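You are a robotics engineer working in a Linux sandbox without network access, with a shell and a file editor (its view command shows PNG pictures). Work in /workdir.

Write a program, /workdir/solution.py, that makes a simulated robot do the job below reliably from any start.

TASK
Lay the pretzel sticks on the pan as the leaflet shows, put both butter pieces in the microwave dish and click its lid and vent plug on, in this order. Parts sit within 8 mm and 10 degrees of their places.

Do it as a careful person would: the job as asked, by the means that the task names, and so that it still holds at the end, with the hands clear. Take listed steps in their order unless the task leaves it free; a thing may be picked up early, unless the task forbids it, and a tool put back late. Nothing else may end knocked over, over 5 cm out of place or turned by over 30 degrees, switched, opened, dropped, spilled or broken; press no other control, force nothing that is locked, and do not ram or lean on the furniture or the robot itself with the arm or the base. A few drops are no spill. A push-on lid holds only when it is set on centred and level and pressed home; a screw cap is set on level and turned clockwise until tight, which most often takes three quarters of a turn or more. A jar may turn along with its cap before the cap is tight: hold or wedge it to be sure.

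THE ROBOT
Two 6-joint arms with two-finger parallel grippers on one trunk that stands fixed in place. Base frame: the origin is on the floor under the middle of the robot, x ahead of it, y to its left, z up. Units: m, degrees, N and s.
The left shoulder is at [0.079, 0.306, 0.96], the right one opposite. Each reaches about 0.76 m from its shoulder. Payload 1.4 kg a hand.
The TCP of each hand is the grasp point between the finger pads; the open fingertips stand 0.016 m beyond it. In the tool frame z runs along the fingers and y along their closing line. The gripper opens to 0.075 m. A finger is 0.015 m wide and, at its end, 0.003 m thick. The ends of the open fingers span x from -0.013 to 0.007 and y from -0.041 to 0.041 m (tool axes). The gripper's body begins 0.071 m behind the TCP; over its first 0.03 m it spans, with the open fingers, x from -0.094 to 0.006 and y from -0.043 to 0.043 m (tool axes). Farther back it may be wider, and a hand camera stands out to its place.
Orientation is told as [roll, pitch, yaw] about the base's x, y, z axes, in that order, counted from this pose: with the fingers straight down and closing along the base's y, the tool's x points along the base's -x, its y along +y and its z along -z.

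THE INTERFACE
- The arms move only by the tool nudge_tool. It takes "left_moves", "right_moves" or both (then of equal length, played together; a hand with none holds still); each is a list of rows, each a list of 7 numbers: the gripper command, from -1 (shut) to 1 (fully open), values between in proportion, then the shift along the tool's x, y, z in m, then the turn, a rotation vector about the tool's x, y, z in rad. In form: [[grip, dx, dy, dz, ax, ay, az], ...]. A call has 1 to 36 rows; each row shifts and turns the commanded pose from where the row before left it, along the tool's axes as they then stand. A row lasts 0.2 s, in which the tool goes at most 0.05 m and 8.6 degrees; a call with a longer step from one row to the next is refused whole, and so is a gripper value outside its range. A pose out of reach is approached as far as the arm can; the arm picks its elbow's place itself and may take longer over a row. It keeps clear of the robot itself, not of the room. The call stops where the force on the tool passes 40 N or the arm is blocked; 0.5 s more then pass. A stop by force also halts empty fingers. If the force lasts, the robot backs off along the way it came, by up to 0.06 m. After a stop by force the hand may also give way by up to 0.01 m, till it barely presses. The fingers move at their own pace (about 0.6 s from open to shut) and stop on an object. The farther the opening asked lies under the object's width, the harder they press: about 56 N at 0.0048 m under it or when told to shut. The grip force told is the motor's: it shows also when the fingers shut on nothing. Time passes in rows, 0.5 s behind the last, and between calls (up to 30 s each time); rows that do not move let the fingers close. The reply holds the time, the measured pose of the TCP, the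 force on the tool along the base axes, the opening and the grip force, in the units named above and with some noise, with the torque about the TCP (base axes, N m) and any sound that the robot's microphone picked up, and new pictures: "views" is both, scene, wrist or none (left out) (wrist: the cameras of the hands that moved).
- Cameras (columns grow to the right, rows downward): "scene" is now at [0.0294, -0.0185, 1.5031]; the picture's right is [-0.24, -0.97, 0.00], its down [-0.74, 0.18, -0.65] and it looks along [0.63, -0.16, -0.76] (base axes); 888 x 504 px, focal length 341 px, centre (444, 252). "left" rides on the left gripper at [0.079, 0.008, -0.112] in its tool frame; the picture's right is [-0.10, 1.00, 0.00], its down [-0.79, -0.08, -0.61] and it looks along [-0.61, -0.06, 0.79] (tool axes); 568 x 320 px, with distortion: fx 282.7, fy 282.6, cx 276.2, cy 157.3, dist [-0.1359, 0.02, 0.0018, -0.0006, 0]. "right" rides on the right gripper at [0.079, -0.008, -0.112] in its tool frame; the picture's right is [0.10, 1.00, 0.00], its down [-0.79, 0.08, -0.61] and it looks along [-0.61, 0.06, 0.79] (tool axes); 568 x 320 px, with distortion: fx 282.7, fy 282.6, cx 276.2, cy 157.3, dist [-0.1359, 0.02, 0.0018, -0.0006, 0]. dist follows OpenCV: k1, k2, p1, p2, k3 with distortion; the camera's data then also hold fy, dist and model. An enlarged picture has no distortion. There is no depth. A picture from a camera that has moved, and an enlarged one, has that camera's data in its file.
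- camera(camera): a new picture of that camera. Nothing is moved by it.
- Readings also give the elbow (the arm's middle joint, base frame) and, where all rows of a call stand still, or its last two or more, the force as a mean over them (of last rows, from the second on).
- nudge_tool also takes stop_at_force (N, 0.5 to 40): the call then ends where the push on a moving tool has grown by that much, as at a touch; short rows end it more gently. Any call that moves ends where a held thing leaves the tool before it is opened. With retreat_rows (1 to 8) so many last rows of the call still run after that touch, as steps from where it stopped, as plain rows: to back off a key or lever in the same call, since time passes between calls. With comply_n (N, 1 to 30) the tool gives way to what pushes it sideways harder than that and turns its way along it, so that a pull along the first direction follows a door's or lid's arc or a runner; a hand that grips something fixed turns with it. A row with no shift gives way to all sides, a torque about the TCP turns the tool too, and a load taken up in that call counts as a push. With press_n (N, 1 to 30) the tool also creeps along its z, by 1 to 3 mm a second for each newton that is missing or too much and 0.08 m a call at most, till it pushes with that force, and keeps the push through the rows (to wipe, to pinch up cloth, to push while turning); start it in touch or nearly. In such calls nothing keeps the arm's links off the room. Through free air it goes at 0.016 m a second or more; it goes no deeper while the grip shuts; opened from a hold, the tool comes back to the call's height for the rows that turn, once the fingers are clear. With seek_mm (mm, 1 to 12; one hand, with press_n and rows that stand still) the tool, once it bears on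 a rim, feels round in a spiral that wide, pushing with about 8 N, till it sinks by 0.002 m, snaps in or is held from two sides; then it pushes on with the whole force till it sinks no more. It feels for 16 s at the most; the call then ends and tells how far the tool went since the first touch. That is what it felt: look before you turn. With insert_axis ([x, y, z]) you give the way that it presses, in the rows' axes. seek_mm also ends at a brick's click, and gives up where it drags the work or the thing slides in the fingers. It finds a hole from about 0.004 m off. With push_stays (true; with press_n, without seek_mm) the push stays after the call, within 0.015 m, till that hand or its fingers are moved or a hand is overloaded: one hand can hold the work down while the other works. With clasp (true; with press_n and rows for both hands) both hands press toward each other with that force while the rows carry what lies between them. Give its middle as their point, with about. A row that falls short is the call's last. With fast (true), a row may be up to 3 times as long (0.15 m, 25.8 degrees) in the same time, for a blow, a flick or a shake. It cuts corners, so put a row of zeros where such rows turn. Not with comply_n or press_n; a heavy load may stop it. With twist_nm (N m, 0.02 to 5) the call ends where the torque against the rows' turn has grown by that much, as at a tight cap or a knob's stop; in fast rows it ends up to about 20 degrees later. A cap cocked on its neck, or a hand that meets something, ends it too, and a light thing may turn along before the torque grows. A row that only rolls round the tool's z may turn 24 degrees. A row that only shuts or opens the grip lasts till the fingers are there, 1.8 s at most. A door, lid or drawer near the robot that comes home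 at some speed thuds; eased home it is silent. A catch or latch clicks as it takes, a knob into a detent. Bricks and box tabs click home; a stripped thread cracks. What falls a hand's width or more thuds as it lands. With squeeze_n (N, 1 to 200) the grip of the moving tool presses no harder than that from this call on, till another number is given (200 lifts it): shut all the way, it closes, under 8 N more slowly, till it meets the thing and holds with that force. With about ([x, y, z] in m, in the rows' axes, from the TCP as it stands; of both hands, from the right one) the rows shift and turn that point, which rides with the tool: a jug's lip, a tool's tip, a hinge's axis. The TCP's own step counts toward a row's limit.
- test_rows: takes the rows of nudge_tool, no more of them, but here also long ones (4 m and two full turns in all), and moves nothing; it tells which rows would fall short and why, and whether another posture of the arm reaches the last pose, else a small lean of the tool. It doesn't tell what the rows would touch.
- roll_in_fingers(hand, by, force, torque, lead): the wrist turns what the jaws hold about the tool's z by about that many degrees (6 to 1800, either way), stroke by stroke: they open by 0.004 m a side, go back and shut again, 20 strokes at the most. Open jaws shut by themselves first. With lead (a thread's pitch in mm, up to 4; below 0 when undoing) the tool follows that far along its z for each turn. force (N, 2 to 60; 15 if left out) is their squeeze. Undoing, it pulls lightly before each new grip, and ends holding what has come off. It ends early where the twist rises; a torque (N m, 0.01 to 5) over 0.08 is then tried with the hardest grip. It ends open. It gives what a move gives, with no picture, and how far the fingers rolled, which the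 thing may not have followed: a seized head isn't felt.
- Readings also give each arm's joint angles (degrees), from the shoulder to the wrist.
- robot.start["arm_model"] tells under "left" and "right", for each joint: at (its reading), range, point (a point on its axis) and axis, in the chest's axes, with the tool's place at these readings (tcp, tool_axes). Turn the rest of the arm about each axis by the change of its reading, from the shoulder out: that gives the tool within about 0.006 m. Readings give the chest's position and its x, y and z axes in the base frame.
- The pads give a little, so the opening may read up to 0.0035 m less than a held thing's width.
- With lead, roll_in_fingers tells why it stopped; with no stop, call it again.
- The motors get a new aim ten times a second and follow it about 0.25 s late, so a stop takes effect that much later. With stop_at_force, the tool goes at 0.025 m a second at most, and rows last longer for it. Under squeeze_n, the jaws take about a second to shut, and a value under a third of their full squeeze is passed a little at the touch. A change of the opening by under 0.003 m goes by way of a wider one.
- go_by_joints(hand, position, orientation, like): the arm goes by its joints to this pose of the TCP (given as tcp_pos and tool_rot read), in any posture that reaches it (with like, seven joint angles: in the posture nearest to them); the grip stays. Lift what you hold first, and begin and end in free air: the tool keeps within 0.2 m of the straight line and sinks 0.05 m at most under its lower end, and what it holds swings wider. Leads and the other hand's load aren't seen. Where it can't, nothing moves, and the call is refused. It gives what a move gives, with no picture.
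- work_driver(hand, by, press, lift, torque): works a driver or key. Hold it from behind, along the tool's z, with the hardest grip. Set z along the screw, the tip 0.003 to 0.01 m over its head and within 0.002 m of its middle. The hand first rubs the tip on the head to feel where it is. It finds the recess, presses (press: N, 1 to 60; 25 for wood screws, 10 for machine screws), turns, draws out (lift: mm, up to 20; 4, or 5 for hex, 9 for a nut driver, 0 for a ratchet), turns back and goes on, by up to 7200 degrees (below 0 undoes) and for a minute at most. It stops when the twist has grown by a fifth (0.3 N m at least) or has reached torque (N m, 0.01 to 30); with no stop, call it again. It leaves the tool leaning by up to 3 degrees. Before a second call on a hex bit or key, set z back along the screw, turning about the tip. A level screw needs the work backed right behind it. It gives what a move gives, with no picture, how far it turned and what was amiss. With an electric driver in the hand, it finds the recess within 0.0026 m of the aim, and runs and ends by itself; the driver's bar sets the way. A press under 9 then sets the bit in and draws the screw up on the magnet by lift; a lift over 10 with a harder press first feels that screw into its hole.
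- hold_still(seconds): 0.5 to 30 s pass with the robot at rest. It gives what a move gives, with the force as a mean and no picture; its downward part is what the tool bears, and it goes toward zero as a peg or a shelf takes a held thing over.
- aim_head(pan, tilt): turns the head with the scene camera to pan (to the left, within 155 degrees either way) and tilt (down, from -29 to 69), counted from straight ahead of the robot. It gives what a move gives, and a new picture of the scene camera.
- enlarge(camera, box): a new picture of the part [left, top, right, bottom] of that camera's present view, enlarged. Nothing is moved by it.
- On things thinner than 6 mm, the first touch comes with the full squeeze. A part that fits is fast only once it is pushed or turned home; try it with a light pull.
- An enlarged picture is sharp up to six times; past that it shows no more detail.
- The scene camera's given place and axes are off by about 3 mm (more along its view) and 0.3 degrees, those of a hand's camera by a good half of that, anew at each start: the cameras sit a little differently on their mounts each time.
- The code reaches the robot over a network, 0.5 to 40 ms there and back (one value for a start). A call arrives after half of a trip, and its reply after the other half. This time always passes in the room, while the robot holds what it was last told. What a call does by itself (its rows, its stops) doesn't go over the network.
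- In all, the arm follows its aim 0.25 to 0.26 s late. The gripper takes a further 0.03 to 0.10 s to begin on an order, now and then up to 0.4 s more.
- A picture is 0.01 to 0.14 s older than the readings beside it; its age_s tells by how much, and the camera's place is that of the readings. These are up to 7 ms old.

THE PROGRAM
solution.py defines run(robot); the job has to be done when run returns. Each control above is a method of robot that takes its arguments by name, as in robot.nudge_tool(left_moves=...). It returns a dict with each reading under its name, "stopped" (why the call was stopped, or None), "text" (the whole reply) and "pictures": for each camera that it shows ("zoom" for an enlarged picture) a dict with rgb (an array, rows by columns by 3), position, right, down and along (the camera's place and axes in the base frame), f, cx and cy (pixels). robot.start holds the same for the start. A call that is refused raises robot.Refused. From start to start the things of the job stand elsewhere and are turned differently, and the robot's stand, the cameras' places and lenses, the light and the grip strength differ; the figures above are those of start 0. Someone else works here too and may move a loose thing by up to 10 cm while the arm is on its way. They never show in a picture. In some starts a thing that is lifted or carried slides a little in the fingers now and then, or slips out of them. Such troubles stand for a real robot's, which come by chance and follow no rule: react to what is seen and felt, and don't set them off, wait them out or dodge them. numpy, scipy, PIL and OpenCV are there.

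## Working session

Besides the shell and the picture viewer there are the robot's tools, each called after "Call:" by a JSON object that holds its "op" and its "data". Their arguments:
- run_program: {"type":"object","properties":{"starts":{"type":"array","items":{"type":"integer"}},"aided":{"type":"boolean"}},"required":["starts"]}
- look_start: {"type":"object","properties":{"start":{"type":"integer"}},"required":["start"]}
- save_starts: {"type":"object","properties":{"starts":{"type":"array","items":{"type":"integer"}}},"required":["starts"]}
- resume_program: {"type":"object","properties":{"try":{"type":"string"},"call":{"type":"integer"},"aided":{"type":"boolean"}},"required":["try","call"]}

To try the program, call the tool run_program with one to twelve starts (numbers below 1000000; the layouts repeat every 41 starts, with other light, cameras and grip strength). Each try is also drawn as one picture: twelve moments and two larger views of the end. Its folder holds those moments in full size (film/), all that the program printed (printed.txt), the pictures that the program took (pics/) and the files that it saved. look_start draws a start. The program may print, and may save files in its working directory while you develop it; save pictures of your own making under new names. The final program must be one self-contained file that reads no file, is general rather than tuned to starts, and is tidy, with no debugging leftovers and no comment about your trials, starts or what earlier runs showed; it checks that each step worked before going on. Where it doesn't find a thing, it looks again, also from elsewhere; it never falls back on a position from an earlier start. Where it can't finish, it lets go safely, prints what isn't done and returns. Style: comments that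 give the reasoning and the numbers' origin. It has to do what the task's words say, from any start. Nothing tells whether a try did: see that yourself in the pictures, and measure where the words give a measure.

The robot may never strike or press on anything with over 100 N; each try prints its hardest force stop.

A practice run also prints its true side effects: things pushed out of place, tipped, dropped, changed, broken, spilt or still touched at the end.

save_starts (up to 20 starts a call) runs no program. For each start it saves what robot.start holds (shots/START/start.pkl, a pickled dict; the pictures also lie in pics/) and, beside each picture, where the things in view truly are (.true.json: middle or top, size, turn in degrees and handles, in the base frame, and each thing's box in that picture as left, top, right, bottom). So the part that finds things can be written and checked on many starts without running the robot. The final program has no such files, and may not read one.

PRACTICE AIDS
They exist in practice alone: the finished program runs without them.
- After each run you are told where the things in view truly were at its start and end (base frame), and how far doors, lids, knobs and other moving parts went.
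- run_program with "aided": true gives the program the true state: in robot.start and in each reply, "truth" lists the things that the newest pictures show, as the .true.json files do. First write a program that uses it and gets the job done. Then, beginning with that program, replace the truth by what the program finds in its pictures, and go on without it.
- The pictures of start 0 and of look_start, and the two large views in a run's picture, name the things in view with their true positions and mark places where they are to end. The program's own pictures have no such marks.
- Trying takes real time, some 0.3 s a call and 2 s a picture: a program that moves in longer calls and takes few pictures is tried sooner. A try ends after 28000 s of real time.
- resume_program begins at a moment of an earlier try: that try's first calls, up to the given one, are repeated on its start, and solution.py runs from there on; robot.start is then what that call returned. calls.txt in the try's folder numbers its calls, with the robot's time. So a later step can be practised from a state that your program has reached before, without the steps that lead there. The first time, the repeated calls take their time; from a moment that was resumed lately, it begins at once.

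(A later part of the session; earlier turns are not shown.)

```bash
cd /workdir; cat src/40_arm.py; cat dev/hooks.py; cat dev/lg.sh; cat dev/ed.py
```

```text
# ---------------------------------------------------------------------------------------------
# The arms
# ---------------------------------------------------------------------------------------------

FINGERS_DOWN = np.diag([-1.0, 1.0, -1.0])
FULL_GAP = 0.075

# robot.start["arm_model"], turned to the posture SQUARE (upper arm upright, forearm level,
# fingers down) and told from the first joint's axis at shoulder height.
SQUARE = np.array([0, 0, 90, 90, 90, 0]) * DEG
PIVOTS = np.array([(0, 0, 0), (0.02, 0, 0), (0.02, 0, 0.264), (0.265, 0, 0.324), (0.265, 0, 0.25), (0.265, 0, 0.25)])
SQUARE_TOOL = frame((0.221, 0, 0.0837), FINGERS_DOWN)
WRIST = apply(inv(SQUARE_TOOL), PIVOTS[4])              # where the last two axes meet, tool frame
UPPER_ARM, FOREARM, WRIST_DROP = norm(np.diff(PIVOTS[1:5], axis=0), axis=1)
ELBOW_STRAIGHT = math.atan2(0.06, 0.245)                # the forearm is cranked
JOINT_RANGE = np.array([(-148, 173), (-88, 118), (2, 175), (-88, 88), (2, 178), (-118, 118)]) * DEG

STIFFNESS = np.array([80, 80, 80, 10, 10, 10])          # N m per rad that a joint trails its command
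FRICTION_LAG = np.array([0.18, 0.72, 0.3, 0.2, 0.22, 0.27]) * DEG   # how far it trails in free air
BRAKING = np.array([1.5, 1.5, 3, 6, 6, 6]) * DEG        # how much it may slow from row to row without swinging on

# The errors of an arm that are estimated, and their spread before anything is seen: 2 to 6
# degrees in all, mostly in the wrist.
OFFSET, PLAY, SAG, LOCAL, BASE, MOUNT = (slice(6 * k, 6 * k + 6) for k in range(6))
LOCAL_SPREAD = np.array([0.08, 0.1, 0.1, 0.15, 0.15, 0.15]) * DEG
ARM_SPREAD = np.r_[np.array([0.5, 1.0, 1.2, 2.5, 2.0, 2.0]) * DEG,      # the joints' zeros
                   np.array([0.05, 0.03, 0.03, 0.05, 0.06, 0.06]) * DEG,    # play, taken up by moving
                   np.array([0, 0.3, 0.3, 0.15, 0.1, 0]) * DEG,         # give under the hand's weight
                   LOCAL_SPREAD,                                        # the rest, valid near one posture
                   spread(8, 0.7),                                      # the arm's seat on the trunk
                   spread(1.8, 0.18)]                                   # the camera's seat on the hand
USUAL_PLAY = np.array([-0.13, -0.02, 0, -0.03, -0.07, 0]) * DEG


def tool_pose(position, pitch=0.0, yaw=0.0, roll=0.0):
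    """A pose of the tool; with pitch above zero the fingers point away from the camera's side."""
    return frame(position, turn((0, 0, yaw)) @ turn((0, -pitch, 0)) @ turn((roll, 0, 0)) @ FINGERS_DOWN)


def tool_angles(pose):
    """(pitch, yaw, roll) as tool_pose takes them."""
    m = pose[:3, :3] @ FINGERS_DOWN
    return np.array([math.asin(np.clip(m[2, 0], -1, 1)), math.atan2(m[1, 0], m[0, 0]), math.atan2(m[2, 1], m[2, 2])])


def between(start, goal, share):
    """A pose on the way.  Blending the angles keeps the yaw from swinging through the wrist's stop."""
    a, b = tool_angles(start), tool_angles(goal)
    return tool_pose(start[:3, 3] + share * (goal[:3, 3] - start[:3, 3]), *(a + share * (b - a)))


def braked(path):
    """The rows along a path of joint angles, without its start, and with more of them where it has to slow down."""
    rows = [path[-1]]
    for joints in path[-2::-1]:
        while (parts := math.ceil(np.max(np.abs(joints - rows[-1]) / BRAKING) / len(rows))) > 1:
            rows.append(rows[-1] + (joints - rows[-1]) / parts)
        rows.append(joints)
    return rows[-2::-1]


class Arm:
    """One arm with its camera.  `pose` is the tool's estimated true pose; all goals are true poses."""
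    roughness = (0.15, 0.15, 0.05)

    def __init__(self, robot, world, name):
        self.robot, self.world, self.name = robot, world, name
        side = self.side = 1 if name == "left" else -1
        self.seat = frame((0.06, 0.3 * side, robot.start["chest position"][2]))
        self.axes = np.array([(0, 0, -side), (0, 1, 0), (0, 1, 0), (0, 1, 0), (side, 0, 0), (0, 0, side)], float)
        self.errors, self.cast = np.zeros(len(ARM_SPREAD)), np.zeros(2)
        self.errors[PLAY] = USUAL_PLAY
        world.enter(self, ARM_SPREAD)
        self.play = np.zeros(6)                 # -1 to 1: which way each joint has last moved
        self.lag = np.array([-FRICTION_LAG, FRICTION_LAG])      # going down, going up; adapts
        self.joints, self.held, self.opening = None, None, FULL_GAP
        self.command = None                     # the pose that the motors aim at, as far as it is known
        self.read(robot.start)
        self.mount = inv(self.reading) @ given_pose(robot.start["pictures"][name])
        # Beside the table's front, where the arm hides nothing of it from the head.
        self.park = tool_pose((0.2, 0.5 * side, 0.98), 10 * DEG, 25 * DEG * side)

    # Kinematics

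    def chain(self, joints, seat):
        """Points on the joints' axes, the axes, and the tool's pose."""
        pose, points, axes = seat, [], []
        for pivot, axis, angle in zip(PIVOTS, self.axes, joints - SQUARE):
            points.append(apply(pose, pivot))
            axes.append(pose[:3, :3] @ axis)
            rotation = turn(axis * angle)
            pose = pose @ frame(pivot - rotation @ pivot, rotation)
        return np.array(points), np.array(axes), pose @ SQUARE_TOOL

    @staticmethod
    def jacobian(points, axes, tool):
        return np.vstack([np.cross(axes, tool[:3, 3] - points).T, axes.T])

    def posture(self, pose):
        """The true joint angles for a pose, elbow up, or None if it is out of reach."""
        local = self.unseat @ pose
        x, y, z = apply(local, WRIST)
        azimuth = math.atan2(y, x)
        m = turn((0, 0, -azimuth)) @ local[:3, :3] @ FINGERS_DOWN
        nod, swing, spin = math.atan2(m[0, 2], m[2, 2]), math.asin(-m[1, 2]), math.atan2(m[1, 0], m[1, 1])
        out = math.hypot(x, y) + WRIST_DROP * math.sin(nod) - PIVOTS[1, 0]
        high = z + WRIST_DROP * math.cos(nod)
        cosine = (out ** 2 + high ** 2 - UPPER_ARM ** 2 - FOREARM ** 2) / (2 * UPPER_ARM * FOREARM)
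        if abs(cosine) > math.cos(5 * DEG):
            return None
        bend = math.acos(cosine)
        shoulder = math.atan2(out, high) - math.atan2(FOREARM * math.sin(bend), UPPER_ARM + FOREARM * cosine)
        elbow = bend + ELBOW_STRAIGHT
        return np.array([-self.side * azimuth, shoulder, elbow, nod - shoulder - elbow + math.pi,
                         math.pi / 2 + self.side * swing, self.side * spin])

    def solve(self, pose, margin=1.5 * DEG):
        """The joint readings at which the tool truly has this pose, or None."""
        posture = self.posture(pose)
        if posture is None:
            return None
        joints = posture - self.bias
        inside = np.all((joints > JOINT_RANGE[:, 0] + margin) & (joints < JOINT_RANGE[:, 1] - margin))
        return joints if inside else None

    def spare_reach(self, pose):
        """How much farther the arm could stretch at this pose; 0 if a joint would be near its stop."""
        joints = self.solve(pose, 4 * DEG)
        if joints is None:
            return 0.0
        return (UPPER_ARM + FOREARM) * (1 - math.cos((joints[2] + self.bias[2] - ELBOW_STRAIGHT) / 2))

    # The estimate of the true pose

    def read(self, reply):
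        """Take in a reply.  Joint angles come in steps of 0.1 degree; the finer TCP refines them."""
        roll, pitch, yaw = np.array(reply[self.name + "_tool_rot"]) * DEG
        self.reading = tool_pose(reply[self.name + "_tcp_pos"], -pitch, yaw, roll)
        self.reply, self.gap, self.squeeze = reply, reply[self.name + "_finger_gap"], reply[self.name + "_gripper_force"]
        self.force = np.array(reply[self.name + "_contact_force"])
        for sound in re.findall("snap|pop", reply.get("heard", "")):
            self.world.snapped = sound == "snap"
        joints = np.delete(reply[self.name + "_joint angles"], 2) * DEG     # the third is a dummy
        points, axes, tool = self.chain(joints, self.seat)
        deviations = spread(0.15, 0.06)
        slope = self.jacobian(points, axes, tool) / deviations[:, None]
        joints += np.linalg.solve(slope.T @ slope + np.eye(6) / (0.04 * DEG) ** 2,
                                  slope.T @ (twist_to(self.reading, tool) / deviations))
        if self.joints is not None:
            keep = math.exp(-norm(joints - self.joints) / (25 * DEG))
            self.errors[LOCAL] *= keep
            self.world.fade(self.world.slots[self][LOCAL], keep, LOCAL_SPREAD)
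        self.joints = joints
        self.correct(0)

    def correct(self, change):
        errors = self.errors = self.errors + change
        seat = twisted(self.seat, errors[BASE])
        points, axes, tool = self.chain(self.joints + errors[OFFSET], seat)
        # The hand's weight bends the long links in step with its lever, and tips the light wrist
        # joints to one end of their play.
        arms = np.cross(axes, apply(tool, (-0.035, 0, -0.135)) - points) @ -UP
        self.load = np.r_[arms[:3] / 0.5, np.tanh(arms[3:] / 0.004)]
        self.bias = errors[OFFSET] + errors[PLAY] * self.play + errors[SAG] * self.load + errors[LOCAL]
        points, axes, self.pose = self.chain(self.joints + self.bias, seat)
        self.slope, self.unseat = self.jacobian(points, axes, self.pose), inv(seat)

    def effect_on_tool(self, point):
        """How the errors move a point that rides with the tool."""
        slope = lever(point - self.pose[:3, 3]) @ self.slope
        return np.hstack([slope, slope * self.play, slope * self.load, slope,
                          lever(point - self.seat[:3, 3]), np.zeros((6, 6))])

    def effect_on_view(self, view, point):
        effect = self.effect_on_tool(point)
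        effect[:, MOUNT] = lever(point - view.eye) @ axes_of(self.pose)
        return effect

    # The camera

    def eye(self, given):
        return self.pose @ twisted(self.mount, self.errors[MOUNT])

    def blinds(self):
        """Corners of the convex pieces of the gripper that stand in the camera's view."""
        pieces = [[(x, y, -0.056) for x in (-0.09, -0.03, 0.012) for y in (-0.06, 0, 0.06)]]
        for s, k in itertools.product((-1, 1), range(len(FINGER) - 1)):
            pieces.append([(x, s * (self.gap / 2 + y), z) for z, slant, thickness in FINGER[k:k + 2]
                           for x in (slant, FINGER_BACK) for y in (0, thickness)])
        pieces.append([(0.012, y, z) for y in (-0.07, 0, 0.07) for z in (-0.06, -0.1)])
        return [apply(self.pose, piece) for piece in pieces]

    def look(self):
        return View(self.robot.camera(camera=self.name)["pictures"][self.name], self)

    # Moving

    def synchronise(self):
        """Rows count from the command, which is never told.  A move to where the arm is makes it known."""
        position, orientation, like = (self.reply[self.name + key] for key in ("_tcp_pos", "_tool_rot", "_joint angles"))
        self.command = self.reading
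        with contextlib.suppress(self.robot.Refused):       # then it is still near the reading
            self.read(self.robot.go_by_joints(hand=self.name, position=position, orientation=orientation, like=like))

    def send(self, steps, **options):
        """Play these shifts and turns of the command, one a row."""
        rows = [[float(value) for value in (2 * self.opening / FULL_GAP - 1, *step)] for step in steps]
        for first in range(0, len(rows), 36):
            reply = self.robot.nudge_tool(**{self.name + "_moves": rows[first:first + 36]}, **options)
            self.read(reply)
            if reply["stopped"] or "out of reach" in reply["text"]:
                self.command = None
                raise Setback(f"the {self.name} arm {reply['stopped'] or 'fell short'}")

    def aim(self, commands):
        """Play commanded poses (as the motors read them), a row each unless that is too long a step."""
        steps, last, self.command = [], self.command, None
        for command in commands:
            twist = twist_to(command, last)
            for parts in range(1 + int(max(norm(twist[:3]) / 0.049, norm(twist[3:]) / (8.5 * DEG))), 0, -1):
                steps.append(np.round(twist_to(inv(last) @ command, np.eye(4)) / parts, 4))     # as the robot does
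                last = last @ frame(steps[-1][:3], turn(steps[-1][3:]))
        self.send(steps)
        self.command = last

    def follow(self, poses, push=None):
        """Go through true poses, a row each.  With `push` it ends in touch, bearing down with that force.

        Friction makes each joint trail its command by a nearly constant angle, so the command
        leads by that much in the way that the joint is going.  The lead is learnt in free air.
        """
        if self.command is None:
            self.synchronise()
        if self.solve(poses[-1]) is None:
            raise Setback(f"the {self.name} arm can't reach that far")
        commands, last, before = [], self.joints, self.joints
        path = braked([before] + [joints for joints in map(self.solve, poses) if joints is not None])
        lift = self.slope[2] / STIFFNESS            # the lead that makes the tool pull up with 1 N
        weight = self.held.weight if self.held else 0
        way, run = np.zeros(6), np.zeros(6)
        for number, joints in enumerate(path, 1):
            step = joints - last
            run = np.where(step * run < -1e-9, step, run + step)    # travel since the last reversal
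            way = np.where(np.abs(run) > 0.06 * DEG, np.sign(run), 0)
            lead = np.where(way > 0, self.lag[1], np.where(way < 0, self.lag[0], self.lag.mean(0)))
            lead += lift * (weight - (push or 0) * number / len(path))
            commands.append(self.chain(joints + lead, self.seat)[2])
            last = joints
        self.aim(commands + commands[-1:])
        if push is None:
            for row, sign in enumerate((-1, 1)):
                learnt = self.lag[row] + 0.5 * (last - self.joints) * (way == sign)
                self.lag[row] = np.clip(learnt, sign * FRICTION_LAG - 0.7 * DEG, sign * FRICTION_LAG + 0.7 * DEG)
        moved = np.where(np.abs(run) > 0.6 * DEG, run, self.joints - before)
        self.play = np.clip(self.play + moved / (0.15 * DEG), -1, 1)
        self.correct(0)
        if self.held and not self.holds(self.held):
            raise Setback(f"the {self.held.name} has left the fingers")

    def strength(self):
        """How hard it can bear down here.  It counts as blocked once its command leads by 0.13 m or 0.2 rad."""
        lead = self.slope @ (self.slope[2] / STIFFNESS)
        return min(0.12 / norm(lead[:3]), 0.18 / np.abs(self.slope[2] / STIFFNESS)[3:].max())

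    @staticmethod
    def route(corners, step):
        """Straight legs through these poses, at most `step` a row (turns count at 0.3 m of lever), easing in and out."""
        lengths = [max(norm(b[:3, 3] - a[:3, 3]), 0.3 * norm(tool_angles(b) - tool_angles(a)), 1e-9)
                   for a, b in zip(corners, corners[1:])]
        shares = np.linspace(0, 1, 1 + math.ceil(1.35 * sum(lengths) / step))[1:]
        eased = (0.3 * shares + 0.7 * shares ** 2 * (3 - 2 * shares)) * sum(lengths)
        legs = np.minimum(np.interp(eased, np.cumsum([0] + lengths), range(len(corners))), len(lengths) - 1e-9)
        return [between(corners[int(leg)], corners[int(leg) + 1], leg % 1) for leg in legs]

    def move(self, goal, step=0.012, **options):
        self.follow(self.route([self.pose, goal], step), **options)

    def miss(self, goal):
        """How far the tool is off: sideways, or half as much as in height, or 1 mm a degree."""
        off = twist_to(goal, self.pose)
        return max(norm(off[:2]), abs(off[2]) / 1.5, norm(off[3:]) / DEG * MM)

    def caught(self, goal):
        """Whether it bears on something over the goal.  With one end on the dish's divider, butter stays 4 mm high."""
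        return self.pose[2, 3] > goal[2, 3] + 0.0027 and self.force[2] > 3

    def settle(self, goal, tolerance, tries, **options):
        """The joints stick and slip in steps worth about 1 mm, so aim again until it is near enough."""
        for _ in range(tries):
            if self.miss(goal) < tolerance:
                break
            self.move(goal, 0.006, **options)

    def grip(self, opening, seconds=0.4, **options):
        self.opening = opening
        self.send(np.zeros((round(seconds / 0.2), 6)), **options)

    def holds(self, part):
        """Whether something of about the part's width keeps the fingers from the opening asked."""
        return 0.6 * part.width < self.gap < 1.15 * part.width and self.gap + self.squeeze * DOUGH_GIVE > self.opening + 0.002
# ---- dev hooks ----
import pickle, time, traceback
np.set_printoptions(precision=1, suppress=True, linewidth=220)
LOG = open('log.txt', 'w'); REC = []; VIEWS = []; T0 = time.time()
def note(*a): print(*a, file=LOG, flush=True)
def mmdeg(t): return np.round(t / spread(1, 1), 1)
def ps(p): return '(%.3f %.3f %.3f y%.0f t%.0f)' % (*p[:3, 3], yaw_of(p) / DEG, tilt_of(p) / DEG)
def ts(p): return '(%.3f %.3f %.3f p%.0f y%.0f r%.0f)' % (*p[:3, 3], *tool_angles(p) / DEG)
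class Spy:
    def __init__(s, r): s.r = r; s.start = r.start; s.Refused = r.Refused; s.n = 0
    def __getattr__(s, name):
        def call(**k):
            if s.n > 640 or time.time() - T0 > 3300: raise KeyError('dev abort')
            rep = getattr(s.r, name)(**k); s.n += 1
            REC.append((s.n, name, k, {a: b for a, b in rep.items() if a != 'pictures'}))
            extra = [l for l in rep['text'].split('\n') if l and not l.startswith(('stops so', 'clock', 'left', 'right', 'chest', 'head'))]
            if name == 'nudge_tool' and (extra or rep['stopped']): note('   !!', s.n, rep['stopped'], extra)
            return rep
        return call
def overlay(view, things, scale):
    im = cv2.resize(np.clip(view.rgb, 0, 255).astype(np.uint8)[:, :, ::-1], None, fx=scale, fy=scale, interpolation=cv2.INTER_CUBIC)
    view.refresh()
    for t in things:
        e = t.edges(apply(inv(t.place), view.eye))
        for u, v in (view.project(apply(t.place, e[:, :3])) + .5) * scale - .5:
            if abs(u) < 5000 and abs(v) < 5000: cv2.circle(im, (int(round(u)), int(round(v))), 1 if scale > 1 else 0, (0, 0, 255) if t in getattr(view, 'ok', things) else (255, 255, 0), -1)
    return im
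def wrap(cls, name):
    def deco(f):
        old = getattr(cls, name)
        setattr(cls, name, lambda *a, **k: f(old, *a, **k))
    return deco
LAST = {}
@wrap(Fit, '__init__')
def _(old, s, *a, **k): old(s, *a, **k); LAST['fit'] = s
@wrap(World, 'loosen')
def _(old, s, *a, **k): old(s, *a, **k); LAST['loose'] = '~'
@wrap(World, 'observe')
def _(old, s, view, thing, *a, **k):
    LAST['loose'] = ''; ok = old(s, view, thing, *a, **k); f = LAST['fit']
    view.ok = getattr(view, 'ok', []) + [thing] * bool(ok)
    if f.seen >= 20:
        LAST.setdefault('obs', []).append('%s%s%s %d/%.2f/%.1f' % ('' if ok else 'x', LAST['loose'], ''.join(c for c in type(thing).__name__ if c.isupper()) if sum(c.isupper() for c in type(thing).__name__) > 1 else type(thing).__name__, f.seen, f.quality, norm(f.twist[:3]) * 1e3))
    return ok
@wrap(Job, 'look')
def _(old, s, arm, *need, **k):
    LAST['obs'] = []; p0 = arm.pose.copy(); LAST['views'] = []
    try: return old(s, arm, *need, **k)
    finally:
        note('   look', s.robot.n, 'd', mmdeg(twist_to(arm.pose, p0)), '|', ', '.join(LAST['obs']), '| held %s' % mmdeg(twist_to(arm.held.pose, LAST.get('held0', arm.held.pose))) if arm.held else '')
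        for n, v in LAST['views']:
            cv2.imwrite('v%03d.jpg' % n, overlay(v, s.world.things, 1.6 if v.rgb.shape[1] < 600 else 1.01), [cv2.IMWRITE_JPEG_QUALITY, 85])
            VIEWS.append(dict(n=n, arm=arm.name, eye=v.pose, tool=arm.pose, gap=arm.gap, cast=arm.cast, things=[(type(t).__name__, t.place, t.holder is not None) for t in s.world.things]))
for nm in ('look',):
    @wrap(Arm, nm)
    def _(old, s, *a, **k):
        v = old(s, *a, **k); LAST.setdefault('views', []).append((s.robot.n, v)); return v
@wrap(Arm, 'follow')
def _(old, s, poses, *a, **k):
    try: return old(s, poses, *a, **k)
    finally: note('  ', s.name[0], s.robot.n, 'n%d' % len(poses), ts(poses[-1]), 'miss', mmdeg(twist_to(s.pose, poses[-1])), 'F', s.force, 'gap %.1f' % (s.gap * 1e3), k or '')
@wrap(Arm, 'grip')
def _(old, s, *a, **k):
    try: return old(s, *a, **k)
    finally: note('   grip', s.robot.n, a, k, 'gap %.1f' % (s.gap * 1e3), REC[-1][3].get(s.name + '_gripper_force'))
@wrap(Job, 'take')
def _(old, s, p):
    note('TAKE', s.robot.n, p.part.name, ps(p.part.place), p.arm.name, 'cost %.1f' % p.cost, 'grasp', ts(p.grasp), 'to', p.anchor and p.anchor.name, ps(p.spot), 't=%.0f' % (time.time() - T0))
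    r = old(s, p); LAST['held0'] = p.part.pose.copy(); return r
@wrap(Job, 'shove')
def _(old, s, p):
    note('SHOVE', s.robot.n, p.part.name, ps(p.part.place), p.arm.name, 'cost %.1f' % p.cost, ts(p.part.place @ p.grasp), 'by', p.shift * 1e3); return old(s, p)
@wrap(Job, 'leave')
def _(old, s, p):
    note('LEAVE', s.robot.n, p.part.name, p.anchor and p.anchor.name, ps(p.spot), 'pivot %.0f' % (p.part.pivot * 1e3)); old(s, p)
    note('   left at', mmdeg(twist_to(p.part.place, p.anchor.place @ p.spot if p.anchor else p.spot))[:3])
@wrap(Planner, 'landing')
def _(old, s, *a, **k):
    b = old(s, *a, **k)
    if b and s.steady: note('   berth c%.1f lean %.0f lift %.1f swing %.0f' % (b.cost, tilt_of(b.turn) / DEG, b.lift * 1e3, twist_to(inv(b.grasp), s.part.pose)[4] / DEG))
    return b
@wrap(Job, 'calibrate')
def _(old, s, arm):
    old(s, arm); e = arm.errors
    note('CAL', arm.name, 'off', e[OFFSET] / DEG, 'play', e[PLAY] / DEG * 10, 'sag', e[SAG] / DEG, 'base', mmdeg(e[BASE]), 'mount', mmdeg(e[MOUNT]), 'cast', arm.cast * 100, 'head', mmdeg(s.head.error))
@wrap(Setback, '__init__')
def _(old, s, *a): old(s, *a); note('SETBACK', *a)
@wrap(Chart, '__init__')
def _(old, s, *a): old(s, *a); LAST['chart'] = s
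@wrap(Chart, 'find')
def _(old, s, *a):
    r = old(s, *a)
    for score, t in r: t.score = [score]
    return r
@wrap(World, 'reconsider')
def _(old, s, view, part, *a):
    p = part.pose; old(s, view, part, *a)
    if part.pose is not p: note('SOUND', part.name, ps(p), '->', ps(part.pose))
_survey = survey
def survey(world, head):
    before = list(world.things); _survey(world, head)
    note('SURVEY', head.robot.n, len(world.things), '; '.join('%s %s s%.2f' % (t.name, ps(t.pose), getattr(t, 'score', [0])[0]) for t in world.things if t not in before))
    cv2.imwrite('s%03d.jpg' % head.robot.n, np.hstack([overlay(v, world.things, 1) for v in LAST['chart'].views if v.__dict__.pop('ok', 1) is not None]))
def truth_report(robot):
    """aided only: true offsets of the parts from their places"""
    T = {}
    for n, name, k, rep in REC[::-1]:
        if name == 'enlarge' and k['camera'] == 'scene' and 'truth' in rep:
            for t in rep['truth']: T[t['name'], tuple(t['centre'])] = t
        elif T: break
    T = list(T.values()); out = []
    P = lambda t: flat(*t['centre'], t['yaw'] * DEG)
    for anchor, names in (('fluted pan', ('pretzel',)), ('microwave dish', ('butter stick', 'lid', 'vent plug'))):
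        for a in [t for t in T if t['name'] == anchor]:
            for t in T:
                if any(n in t['name'] for n in names):
                    L = inv(P(a)) @ P(t)
                    out.append('%s[%.0f %.0f %.0f y%.0f t%d]' % (t['name'][:2], *L[:3, 3] * 1e3, (yaw_of(L) / DEG + 45) % 90 - 45, t['tilt']))
    if out: note('TRUTH', *out)
def run(robot):
    robot = Spy(robot)
    try: Job(robot).do()
    except Exception: note(traceback.format_exc()); print('CRASH')
    truth_report(robot); note('END calls', robot.n, 't=%.0f' % (time.time() - T0), 'cpu %.0f' % time.process_time())
    pickle.dump((REC, VIEWS), open('rec.pkl', 'wb'))
#!/bin/bash
# lg.sh run from to [width] : log lines between call numbers
python3 - "$@" <<'P'
import sys,re
run,a,b=sys.argv[1],int(sys.argv[2]),int(sys.argv[3]); w=int(sys.argv[4]) if len(sys.argv)>4 else 190; n=0
for l in open(f'/workdir/runs/{run}/log.txt'):
    m=re.match(r'\s*(?:[lr]|look|grip|TAKE|LEAVE|SHOVE|SURVEY|!!) (\d+)',l)
    if m: n=int(m.group(1))
    if a<=n<=b and not re.search(r"None \[.stops so far: \d+.\]",l):
        l=re.sub(r' +',' ',l.strip()).replace('[ ','[').replace(' ]',']'); l=re.sub(r'(?<![\d])0\.(?=\d)','.',l); print(l[:w])
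P
def sub(f,a,b,n=1):
    import glob
    f=glob.glob(f'/workdir/src/{f}*.py')[0] if isinstance(f,int) else f
    s=open(f).read(); assert s.count(a)>=1,(f,a); assert n==0 or s.count(a)==1,('many',f,a)
    open(f,'w').write(s.replace(a,b))
```

```bash
cd /workdir; cat src/50_survey.py
```

```text
# ---------------------------------------------------------------------------------------------
# Finding the things with the head camera
# ---------------------------------------------------------------------------------------------

WOOD = (0.25, 0.41)                 # the table's colour
TABLE_DEPTH, TABLE_WIDTH = 0.47, 1.04   # of the part that this job uses, from the front left corner
FAINT, CLEAR = 0.03, 0.09           # scores of finds: things in full view get 0.07 to 0.8, clutter up to 0.07
SURE = 0.25                         # the half butter stick gets up to 0.2 as a whole one


def blur(image, sigma):
    return cv2.GaussianBlur(np.asarray(image, np.float32), (0, 0), sigma)


def level_grid(xs, ys):
    return np.stack(np.meshgrid(xs, ys, [TABLE], indexing="ij"), -1)[:, :, 0]


def find_corner(view):
    """(x, y) of the table's front left corner: where the wood ends towards the robot and to the left."""
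    xs, ys = np.arange(0.1, 0.9, 0.002), np.arange(-0.3, 0.9, 0.002)
    rgb = np.nan_to_num(view.sample(view.rgb, view.project(level_grid(xs, ys))))
    wood = likeness(rgb, WOOD, 0.15) > 0.5
    rows = np.flatnonzero(wood[:, ys < 0.3].mean(1) > 0.5)
    if not len(rows):
        raise Setback("the table is not to be seen")
    # The top's front face shows too, for about 1 cm; it is darker than the top.
    strip = slice(rows[0], rows[0] + 14)
    front = rows[0] + 2 + np.diff(np.median(tones(rgb[strip])[:, ys < 0.3, 0], axis=1))[1:].argmax()
    columns = np.flatnonzero(wood[front:front + 30].mean(0) > 0.3)
    return np.array([xs[front], ys[columns[-1]]])


def specks(view):
    """Density of small dark spots: where brightness curves upward in every direction."""
    (xx, xy), (_, yy) = map(np.gradient, np.gradient(np.log(view.rgb.sum(2) + 24)))
    return blur((xx + yy) / 2 - np.hypot((xx - yy) / 2, xy) > 0.02, 3)


class Chart:
    """The table as from above: a view of its left half and one of its right, resampled on its plane."""
    step = 0.002

    def __init__(self, views, corner):
        self.views, self.corner = views, corner
        self.points = level_grid(corner[0] + np.arange(-0.04, TABLE_DEPTH, self.step),
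                                 corner[1] + np.arange(-TABLE_WIDTH, 0.04, self.step))
        left, right = (view.sample(np.dstack([view.rgb, specks(view)]), view.project(self.points))
                       for view in self.views)
        layers = np.nan_to_num(np.where(np.isfinite(left), left, right))
        tone, self.rgb, self.specks = tones(layers[..., :3]), blur(layers[..., :3], 0.7), np.minimum(layers[..., 3] / 0.05, 1)
        # The wood is the measure of the camera's colour cast and of the uneven light.
        camera = views[0].camera
        if isinstance(camera, Head):
            camera.cast = np.median(tone[likeness(self.rgb, WOOD, 0.08) > 0.5][:, 1:], axis=0) - WOOD
        wood = self.like(WOOD, 0.04) + 1e-4
        self.light = tone[..., 0] - blur(tone[..., 0] * wood, 0.07 / self.step) / blur(wood, 0.07 / self.step)
        # Edges by their direction, as twice its angle, so that clutter averages out.
        slopes = np.gradient(tone * (1, 2, 2), axis=(0, 1))
        doubled = ((slopes[0] + 1j * slopes[1]) ** 2).sum(2)
        self.edges = np.complex64(doubled / (np.abs(doubled) + 0.05 ** 2))
        self.open = np.ones(wood.shape, np.float32)     # where no part has been found yet
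        self.leaflets = self.find_leaflets()
        self.bare = self.open.copy()                    # where nothing at all has

    def like(self, colour, tint):
        return likeness(self.rgb, self.views[0].camera.cast + colour, tint)

    def find_leaflets(self):
        """Boxes for the cards that stand at the back, leaning away by 15 degrees or more."""
        paper = (self.like((0.01, 0.03), 0.07) > 0.5) & (self.points[..., 0] > self.corner[0] + 0.3)
        boxes = []
        for outline in cv2.findContours(np.uint8(paper), cv2.RETR_EXTERNAL, cv2.CHAIN_APPROX_NONE)[0]:
            hull = cv2.convexHull(outline)
            if cv2.contourArea(hull) * self.step ** 2 < 0.01 or hull[..., 1].max() < len(paper) - 9:
                continue
            cv2.fillConvexPoly(self.open, hull, 0)
            corners = [self.points[row, column] for column, row in cv2.approxPolyDP(hull, 3, True)[:, 0]]
            sides = [(a, b) for a, b in zip(corners, np.roll(corners, 1, 0)) if abs(a[1] - b[1]) > 0.12]
            if sides:
                a, b = sorted(min(sides, key=lambda side: side[0][0] + side[1][0]), key=lambda end: end[1])
                foot = flat(*(a + b) / 2, math.atan2(a[0] - b[0], b[1] - a[1]))
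                card = Box.between((0, -norm(b - a) / 2, 0), (0.1, norm(b - a) / 2, 0.28))
                boxes.append(card.at(foot @ frame(rotation=turn((0, 15 * DEG, 0)))))
        return boxes

    def view_of(self, point):
        return self.views[int(point[1] < self.corner[1] - TABLE_WIDTH / 2)]

    def cells(self, points):
        """Where points show on the chart, as (column, row)."""
        return (self.views[0].slide(points, TABLE) - self.points[0, 0])[:, 1::-1] / self.step

    def surface(self, kind):
        """How much each cell looks like the kind's surface, 0 to 1."""
        own = self.like(kind.colour, kind.tint)
        if kind in (Plug, ButterBoard, SaltedStick):
            own *= np.clip(self.light / 0.3, 0, 1)      # brighter than the wood, unlike the pan
        if kind is RyeStick:
            own *= 1.5 * self.specks                    # its colour is nearly the wood's
        if kind in (ButterBoard, Dish):
            own = np.maximum(own, 0.7 * self.like(Butter.colour, Butter.tint))
        if kind is Plug:                                # even on white, it stands out from its shadow
            disc = cv2.getStructuringElement(cv2.MORPH_ELLIPSE, (15, 15))
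            own *= np.minimum(cv2.morphologyEx(blur(self.light, 0.7), cv2.MORPH_TOPHAT, disc) / 0.12, 1)
        return own if issubclass(kind, Part) else own * self.bare

    def leads(self, kind, surface):
        """Likely places of the kind's top face, by its surface and outline: (score, point on the table, yaw)."""
        half_x, half_y, radius, height = kind.face
        above = self.views[0].eye[2] - TABLE
        step = self.step * (above - kind.foot - height) / above
        size = [fft.next_fast_len(n + int(half_x / step)) for n in surface.shape]
        reach = int(math.hypot(half_x, half_y) / step) + 4
        ticks = np.arange(-reach, reach + 1) * step
        plane = level_grid(ticks, ticks)
        spectra = fft.fft2(self.edges, size), fft.fft2(surface * self.open, size)
        # Parts lie any way round; the pan, dish and boards stand roughly along the table.
        turns = (0, math.pi) if issubclass(kind, Part) else (60 * DEG, 120 * DEG)
        yaws, scores = np.arange(*turns, 0.008 / half_x) if half_x > radius else [0.0], []
        for yaw in yaws:
            distance = Box(flat(0, 0, 0, yaw), (half_x - radius, half_y - radius, 9), radius).distance(plane)
            slopes = np.gradient(distance / step)
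            ring, inside = np.exp(-0.5 * (distance / 0.002) ** 2), distance < -0.002
            kernels = ring * (slopes[0] - 1j * slopes[1]) ** 2 / ring.sum(), inside / inside.sum()
            outline, filled = (fft.ifft2(spectrum * fft.fft2(np.complex64(kernel), size)).real
                               for spectrum, kernel in zip(spectra, kernels))
            scores.append(np.roll(outline * filled, (-reach, -reach), (0, 1))[:surface.shape[0], :surface.shape[1]])
        best, which = np.max(scores, 0), np.argmax(scores, 0)
        peaks = np.argwhere(best == cv2.dilate(best, np.ones((9, 9))))
        peaks = sorted(map(tuple, peaks), key=lambda peak: -best[peak])[:3 + 2 * kind.count]
        return [(best[peak], self.points[peak], yaws[which[peak]]) for peak in peaks if best[peak] > best.max() / 4]

    def lay(self, kind, point, height, yaw, supports):
        """The resting pose in which the point at that height over the thing's origin shows at `point`."""
        view = self.view_of(point)
        if not issubclass(kind, Part):
            return flat(*view.slide(point, TABLE + kind.foot + height)[:2], TABLE + kind.foot, yaw)
        # Most likely it lies on the table, a board or the floor of the pan or dish ...
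        floors, z = [box for box in supports if min(box.half[:2]) > 0.015 and box.top < TABLE + 0.015], TABLE
        for _ in range(3):
            pose = resting(kind, *view.slide(point, z + height)[:2], yaw, floors)
            z = pose[2, 3]
        core = apply(pose, sole(kind.face[0] - 0.005, kind.face[1] - 0.005, -kind.foot / 2))
        if np.all(ground_under(core, supports) < core[:, 2]):
            return pose
        # ... but if something is in its way there, it lies on that: go down the line of sight.
        z = TABLE + 0.1
        while True:
            pose = resting(kind, *view.slide(point, z + height)[:2], yaw, supports)
            if pose[2, 3] > z - 0.0005:
                return pose
            z = max(pose[2, 3], z - 0.008)

    def claim(self, thing):
        """Keep later finds from making use of what this thing explains."""
        view = self.view_of(thing.centre)
        cells = self.cells(apply(thing.place, thing.edges(apply(inv(thing.place), view.eye))[:, :3]))
        hull, line = cv2.convexHull(np.int32(np.round(cells))), np.zeros(self.open.shape, np.uint8)
        cv2.fillConvexPoly(self.open if isinstance(thing, Part) else self.bare, hull, 0)
        if isinstance(thing, ButterBoard):              # its white corners would pass for the plug
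            self.edges[cv2.polylines(line, [hull], True, 1, 3) > 0] = 0

    def share(self, thing, surface):
        """How much of the thing's top looks like it and isn't claimed by another."""
        half_x, half_y, _, height = thing.face
        top = Box(flat(*thing.centre + height * UP, yaw_of(thing.pose)), (half_x - 0.005, half_y - 0.006, 0)).grid(half_y / 3)
        return np.nan_to_num(View.sample(surface * self.open, self.cells(top)[None])).mean()

    def find(self, kind, count, supports, lost=()):
        """Up to so many things of a kind, best first: (score, thing)."""
        surface, guesses, found = self.surface(kind), [], []
        for score, point, yaw in self.leads(kind, surface):
            thing, view = kind(self.lay(kind, point, kind.face[3], yaw, supports)), self.view_of(point)
            for _ in range(2):
                fit = Fit(view, thing, thing.pose, np.diag(spread((3, 3, 0), (0, 0, 3)) ** 2))
                thing.pose = self.lay(kind, fit.pose[:3, 3], 0, yaw_of(fit.pose), supports)
            if kind is Dish:
                thing.pose = max((thing.pose, thing.pose @ flat(0, 0, 0, math.pi)), key=self.divider_shows)
            # If a hand has looked for it here in vain, it is either clutter or hard to make out.
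            doubts = sum(isinstance(old, kind) and old.covers(thing, view) for old in lost)
            thing.least_quality *= 0.75 ** doubts
            guesses.append((math.sqrt(score) * (fit.quality - thing.chance + Thing.chance) * 0.6 ** doubts, thing))
        while guesses and len(found) < count:
            scores = [score * self.share(thing, surface) for score, thing in guesses]
            if max(scores) < FAINT:
                break
            found.append((max(scores), guesses.pop(np.argmax(scores))[1]))
            self.claim(found[-1][1])
        return found

    def divider_shows(self, pose):
        """How much brighter than its surroundings the place of the dish's white divider is."""
        before, on, after = (View.sample(self.light, self.cells(apply(pose, sole(0, 0.01, 0.008) + (DIVIDER + x, 0, 0)))[None]).mean()
                             for x in (-0.008, 0, 0.008))
        return on - max(before, after)


def merge(known, finds, view):
    """The things of one kind, from those known before and the new finds.

    One that hasn't moved keeps its finer estimate.  One that isn't found is taken to be hidden
    where it was, unless a clear find elsewhere accounts for it.
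    """
    left, kept, new = list(known), [], []
    for score, find in finds:
        same = [old for old in left if old.shows_as(find, view)][:1]
        left = [old for old in left if old not in same]
        kept += same
        new += [] if same else [(score, find)]
    others = sorted(new + [(SURE if old.carrier else CLEAR, old) for old in left], key=lambda entry: -entry[0])
    return kept + [thing for _, thing in others]


def supports_among(things, world):
    return [world.fixed[REST]] + [box for thing in things if not isinstance(thing, (Stick, Butter)) for box in thing.boxes()]


def admit(world, thing, view):
    """Start estimating a new find.  Its height and tilt are sure, unless it lies at the edge of something."""
    supports = [box for other in world.things if other is not thing for box in other.boxes()]
    around = apply(thing.pose, sole(thing.face[0], thing.face[1] - 0.005, 0))
    unsure = isinstance(thing, Part) and np.ptp(ground_under(around, supports)) > 0
    world.enter(thing, spread((8, 8, 2), (3, 3, 5)) if unsure else spread((8, 8, 0.3), (0.2, 0.2, 5)))
    world.observe(view, thing, 0.1)


def survey(world, head):
    """Find everything anew."""
    head.wide.refresh()
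    world.corner = find_corner(head.wide)
    chart = Chart([head.zoom(apply(flat(*world.corner, TABLE), [(x, y, 0) for x in (-0.04, TABLE_DEPTH) for y in ys]))
                   for ys in ((0.04, -0.66), (-0.34, -TABLE_WIDTH))], world.corner)
    world.fixed = furniture(world.corner) + chart.leaflets
    dishes = [thing for thing in world.lost + world.things if isinstance(thing, Dish)]
    held, found = [thing for thing in world.things if thing.holder], []
    for kind in world.kinds:
        known = [thing for thing in world.all(kind) if thing not in held]
        count = kind.count - sum(isinstance(thing, kind) for thing in held)
        if count:
            found += merge(known, chart.find(kind, count, supports_among(found, world), world.lost), head.wide)[:count]
        for butter in world.all(Butter):
            if butter.carrier and found and isinstance(found[-1], Dish):
                butter.carrier = found[-1]
    for thing in world.things:
        if thing not in found + held:
            world.forget(thing)
    world.things = found + held
    for thing in found:
        if thing not in world.slots:
            # By now butter may hide the divider, but a dish that was shifted hasn't been turned round.
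            if isinstance(thing, Dish) and dishes and thing.pose[:3, 0] @ dishes[0].pose[:3, 0] < 0:
                thing.pose = thing.pose @ flat(0, 0, 0, math.pi)
            admit(world, thing, chart.view_of(thing.centre))


def spot_missing(world, view, kind):
    """Look in a hand's view for one more thing of a kind.  Tells whether there is one."""
    chart = Chart([view, view], world.corner)
    for thing in world.things:
        chart.claim(thing)
    for score, thing in chart.find(kind, 1, supports_among(world.things, world)):
        if score > CLEAR:
            world.things.append(thing)
            admit(world, thing, view)
            return True
    return False
```

```bash
cd /workdir; grep -nE "^(TAKE|LEAVE|SHOVE|SETBACK|SURVEY|SOUND)|left at|berth|!!" runs/031_start41/log.txt | cut -c1-230 | head -90
```

```text
3:SURVEY 7 15 pan (0.534 -0.094 0.725 y89 t0) s0.36; dough board (0.534 0.263 0.725 y90 t0) s0.19; dish (0.499 -0.405 0.725 y-92 t0) s0.50; butter board (0.402 -0.393 0.725 y85 t0) s0.09; lid (0.598 -0.406 0.735 y90 t0) s0.48; who
28:SURVEY 34 15 
29:TAKE 34 salted stick (0.383 -0.072 0.736 y97 t0) right cost 8.0 grasp (-0.004 0.000 0.010 p10 y0 r0) to pan (-0.123 0.000 0.015 y90 t0) t=178
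40:LEAVE 44 salted stick pan (-0.123 0.000 0.015 y90 t0) pivot -1
43:   berth c10.4 lean 0 lift 9.0 swing 0
47:   berth c10.3 lean 0 lift 9.0 swing -0
53:   left at [0.  1.9 0.7]
56:SURVEY 59 15 
57:TAKE 59 salted stick (0.539 0.358 0.750 y-1 t0) left cost 15.5 grasp (-0.006 0.000 0.008 p40 y0 r0) to pan (-0.041 0.000 0.015 y90 t0) t=361
68:LEAVE 69 salted stick pan (-0.041 0.000 0.015 y90 t0) pivot 2
71:   berth c14.8 lean 16 lift 9.0 swing 0
75:   berth c14.8 lean 16 lift 9.0 swing 0
81:   left at [-1.3 -2.6  0.3]
84:SURVEY 84 15 pan (0.533 -0.095 0.725 y89 t0) s0.36
85:TAKE 84 salted stick (0.523 -0.137 0.741 y-2 t1) right cost 17.7 grasp (-0.004 0.000 0.010 p10 y0 r0) to pan (-0.041 0.000 0.015 y90 t0) t=542
99:SETBACK the fingers missed the salted stick
102:SURVEY 102 15 salted stick (0.522 -0.137 0.741 y-0 t0) s0.18
103:TAKE 102 salted stick (0.522 -0.137 0.741 y-0 t0) right cost 18.4 grasp (-0.006 0.000 0.009 p30 y0 r0) to pan (-0.041 0.000 0.015 y90 t0) t=705
115:SETBACK the fingers missed the salted stick
118:SURVEY 118 15 salted stick (0.527 -0.135 0.741 y-1 t0) s0.12
119:TAKE 118 salted stick (0.467 0.417 0.750 y12 t0) left cost 9.4 grasp (-0.006 0.000 0.009 p35 y0 r0) to pan (0.041 0.000 0.015 y90 t0) t=836
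133:LEAVE 131 salted stick pan (0.041 0.000 0.015 y90 t0) pivot 1
136:   berth c9.3 lean 0 lift 6.0 swing 0
140:   berth c9.1 lean 0 lift 6.0 swing 0
148:   left at [0.5 0.5 0.7]
151:SURVEY 148 15 
152:TAKE 148 salted stick (0.527 -0.135 0.741 y-1 t0) right cost 17.6 grasp (-0.004 0.000 0.009 p5 y0 r0) to pan (-0.041 0.000 0.015 y90 t0) t=1023
164:SETBACK the fingers missed the salted stick
167:SURVEY 164 15 salted stick (0.498 -0.387 0.740 y88 t0) s0.08
168:TAKE 164 salted stick (0.498 -0.387 0.740 y88 t0) right cost 14.6 grasp (-0.005 0.000 0.010 p20 y0 r0) to pan (-0.041 0.000 0.015 y90 t0) t=1170
170:SETBACK the salted stick is not where it was expected
174:SURVEY 174 15 salted stick (0.523 -0.134 0.741 y179 t0) s0.07
175:TAKE 174 salted stick (0.523 -0.134 0.741 y179 t0) right cost 20.4 grasp (-0.006 0.000 0.008 p40 y0 r0) to pan (-0.041 0.000 0.015 y90 t0) t=1359
187:SETBACK the fingers missed the salted stick
190:SURVEY 190 15 salted stick (0.504 0.131 0.750 y166 t0) s0.07
191:TAKE 190 salted stick (0.537 0.263 0.751 y-1 t0) left cost 15.6 grasp (-0.006 0.000 0.008 p40 y0 r0) to pan (-0.041 0.000 0.015 y90 t0) t=1532
203:LEAVE 201 salted stick pan (-0.041 0.000 0.015 y90 t0) pivot 2
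206:   berth c14.9 lean 8 lift 9.0 swing 0
209:   berth c14.8 lean 8 lift 9.0 swing 0
219:   berth c15.9 lean 8 lift 10.5 swing 0
230:   left at [ 5.  -3.3 -0.2]
233:SURVEY 229 15 salted stick (0.537 -0.084 0.741 y-2 t0) s0.14
234:TAKE 229 salted stick (0.537 -0.084 0.741 y-2 t0) right cost 21.5 grasp (-0.005 0.000 0.010 p20 y0 r0) to pan (-0.041 0.000 0.015 y90 t0) t=1853
247:LEAVE 241 salted stick pan (-0.041 0.000 0.015 y90 t0) pivot 1
250:   berth c4.7 lean 0 lift 1.5 swing -0
253:   berth c5.0 lean 0 lift 1.5 swing -0
258:   !! 250 stopped in row 6 (right hand): the held thing left the tool; the commanded pose is now the measured one ['stopped in row 6 (right hand): the held thing left the tool; the commanded pose is now the measured one']
259:SETBACK the right arm stopped in row 6 (right hand): the held thing left the tool; the commanded pose is now the measured one
264:SURVEY 257 15 salted stick (0.533 -0.083 0.741 y-3 t0) s0.19
265:TAKE 257 salted stick (0.533 -0.083 0.741 y-3 t0) right cost 23.7 grasp (-0.006 0.000 0.009 p30 y0 r0) to pan (-0.041 0.000 0.015 y90 t0) t=2055
277:   !! 269 stopped in row 4 (right hand): the held thing left the tool; the commanded pose is now the measured one ['stopped in row 4 (right hand): the held thing left the tool; the commanded pose is now the measured one']
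278:SETBACK the right arm stopped in row 4 (right hand): the held thing left the tool; the commanded pose is now the measured one
283:SURVEY 276 15 rye stick (0.528 0.159 0.750 y172 t0) s0.19
284:TAKE 276 salted stick (0.532 -0.083 0.741 y-2 t0) right cost 23.9 grasp (-0.004 0.000 0.009 p5 y0 r0) to pan (-0.041 0.000 0.015 y90 t0) t=2187
294:   !! 286 stopped in row 5 (right hand): the held thing left the tool; the commanded pose is now the measured one ['stopped in row 5 (right hand): the held thing left the tool; the commanded pose is now the measured one']
295:SETBACK the right arm stopped in row 5 (right hand): the held thing left the tool; the commanded pose is now the measured one
300:SURVEY 293 15 
301:TAKE 293 salted stick (0.533 -0.083 0.741 y-2 t0) right cost 24.5 grasp (0.010 0.000 0.010 p15 y0 r0) to pan (-0.041 0.000 0.015 y90 t0) t=2316
309:   !! 301 stopped in row 5 (right hand): the held thing left the tool; the commanded pose is now the measured one ['stopped in row 5 (right hand): the held thing left the tool; the commanded pose is now the measured one']
310:SETBACK the right arm stopped in row 5 (right hand): the held thing left the tool; the commanded pose is now the measured one
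315:SURVEY 308 15 dough board (0.532 0.261 0.725 y90 t0) s0.36
316:TAKE 308 salted stick (0.533 -0.083 0.741 y-2 t0) right cost 24.8 grasp (-0.006 0.000 0.008 p40 y0 r0) to pan (-0.041 0.000 0.015 y90 t0) t=2422
324:   !! 316 stopped in row 3 (right hand): the held thing left the tool; the commanded pose is now the measured one ['stopped in row 3 (right hand): the held thing left the tool; the commanded pose is now the measured one']
325:SETBACK the right arm stopped in row 3 (right hand): the held thing left the tool; the commanded pose is now the measured one
330:SURVEY 323 15 
```

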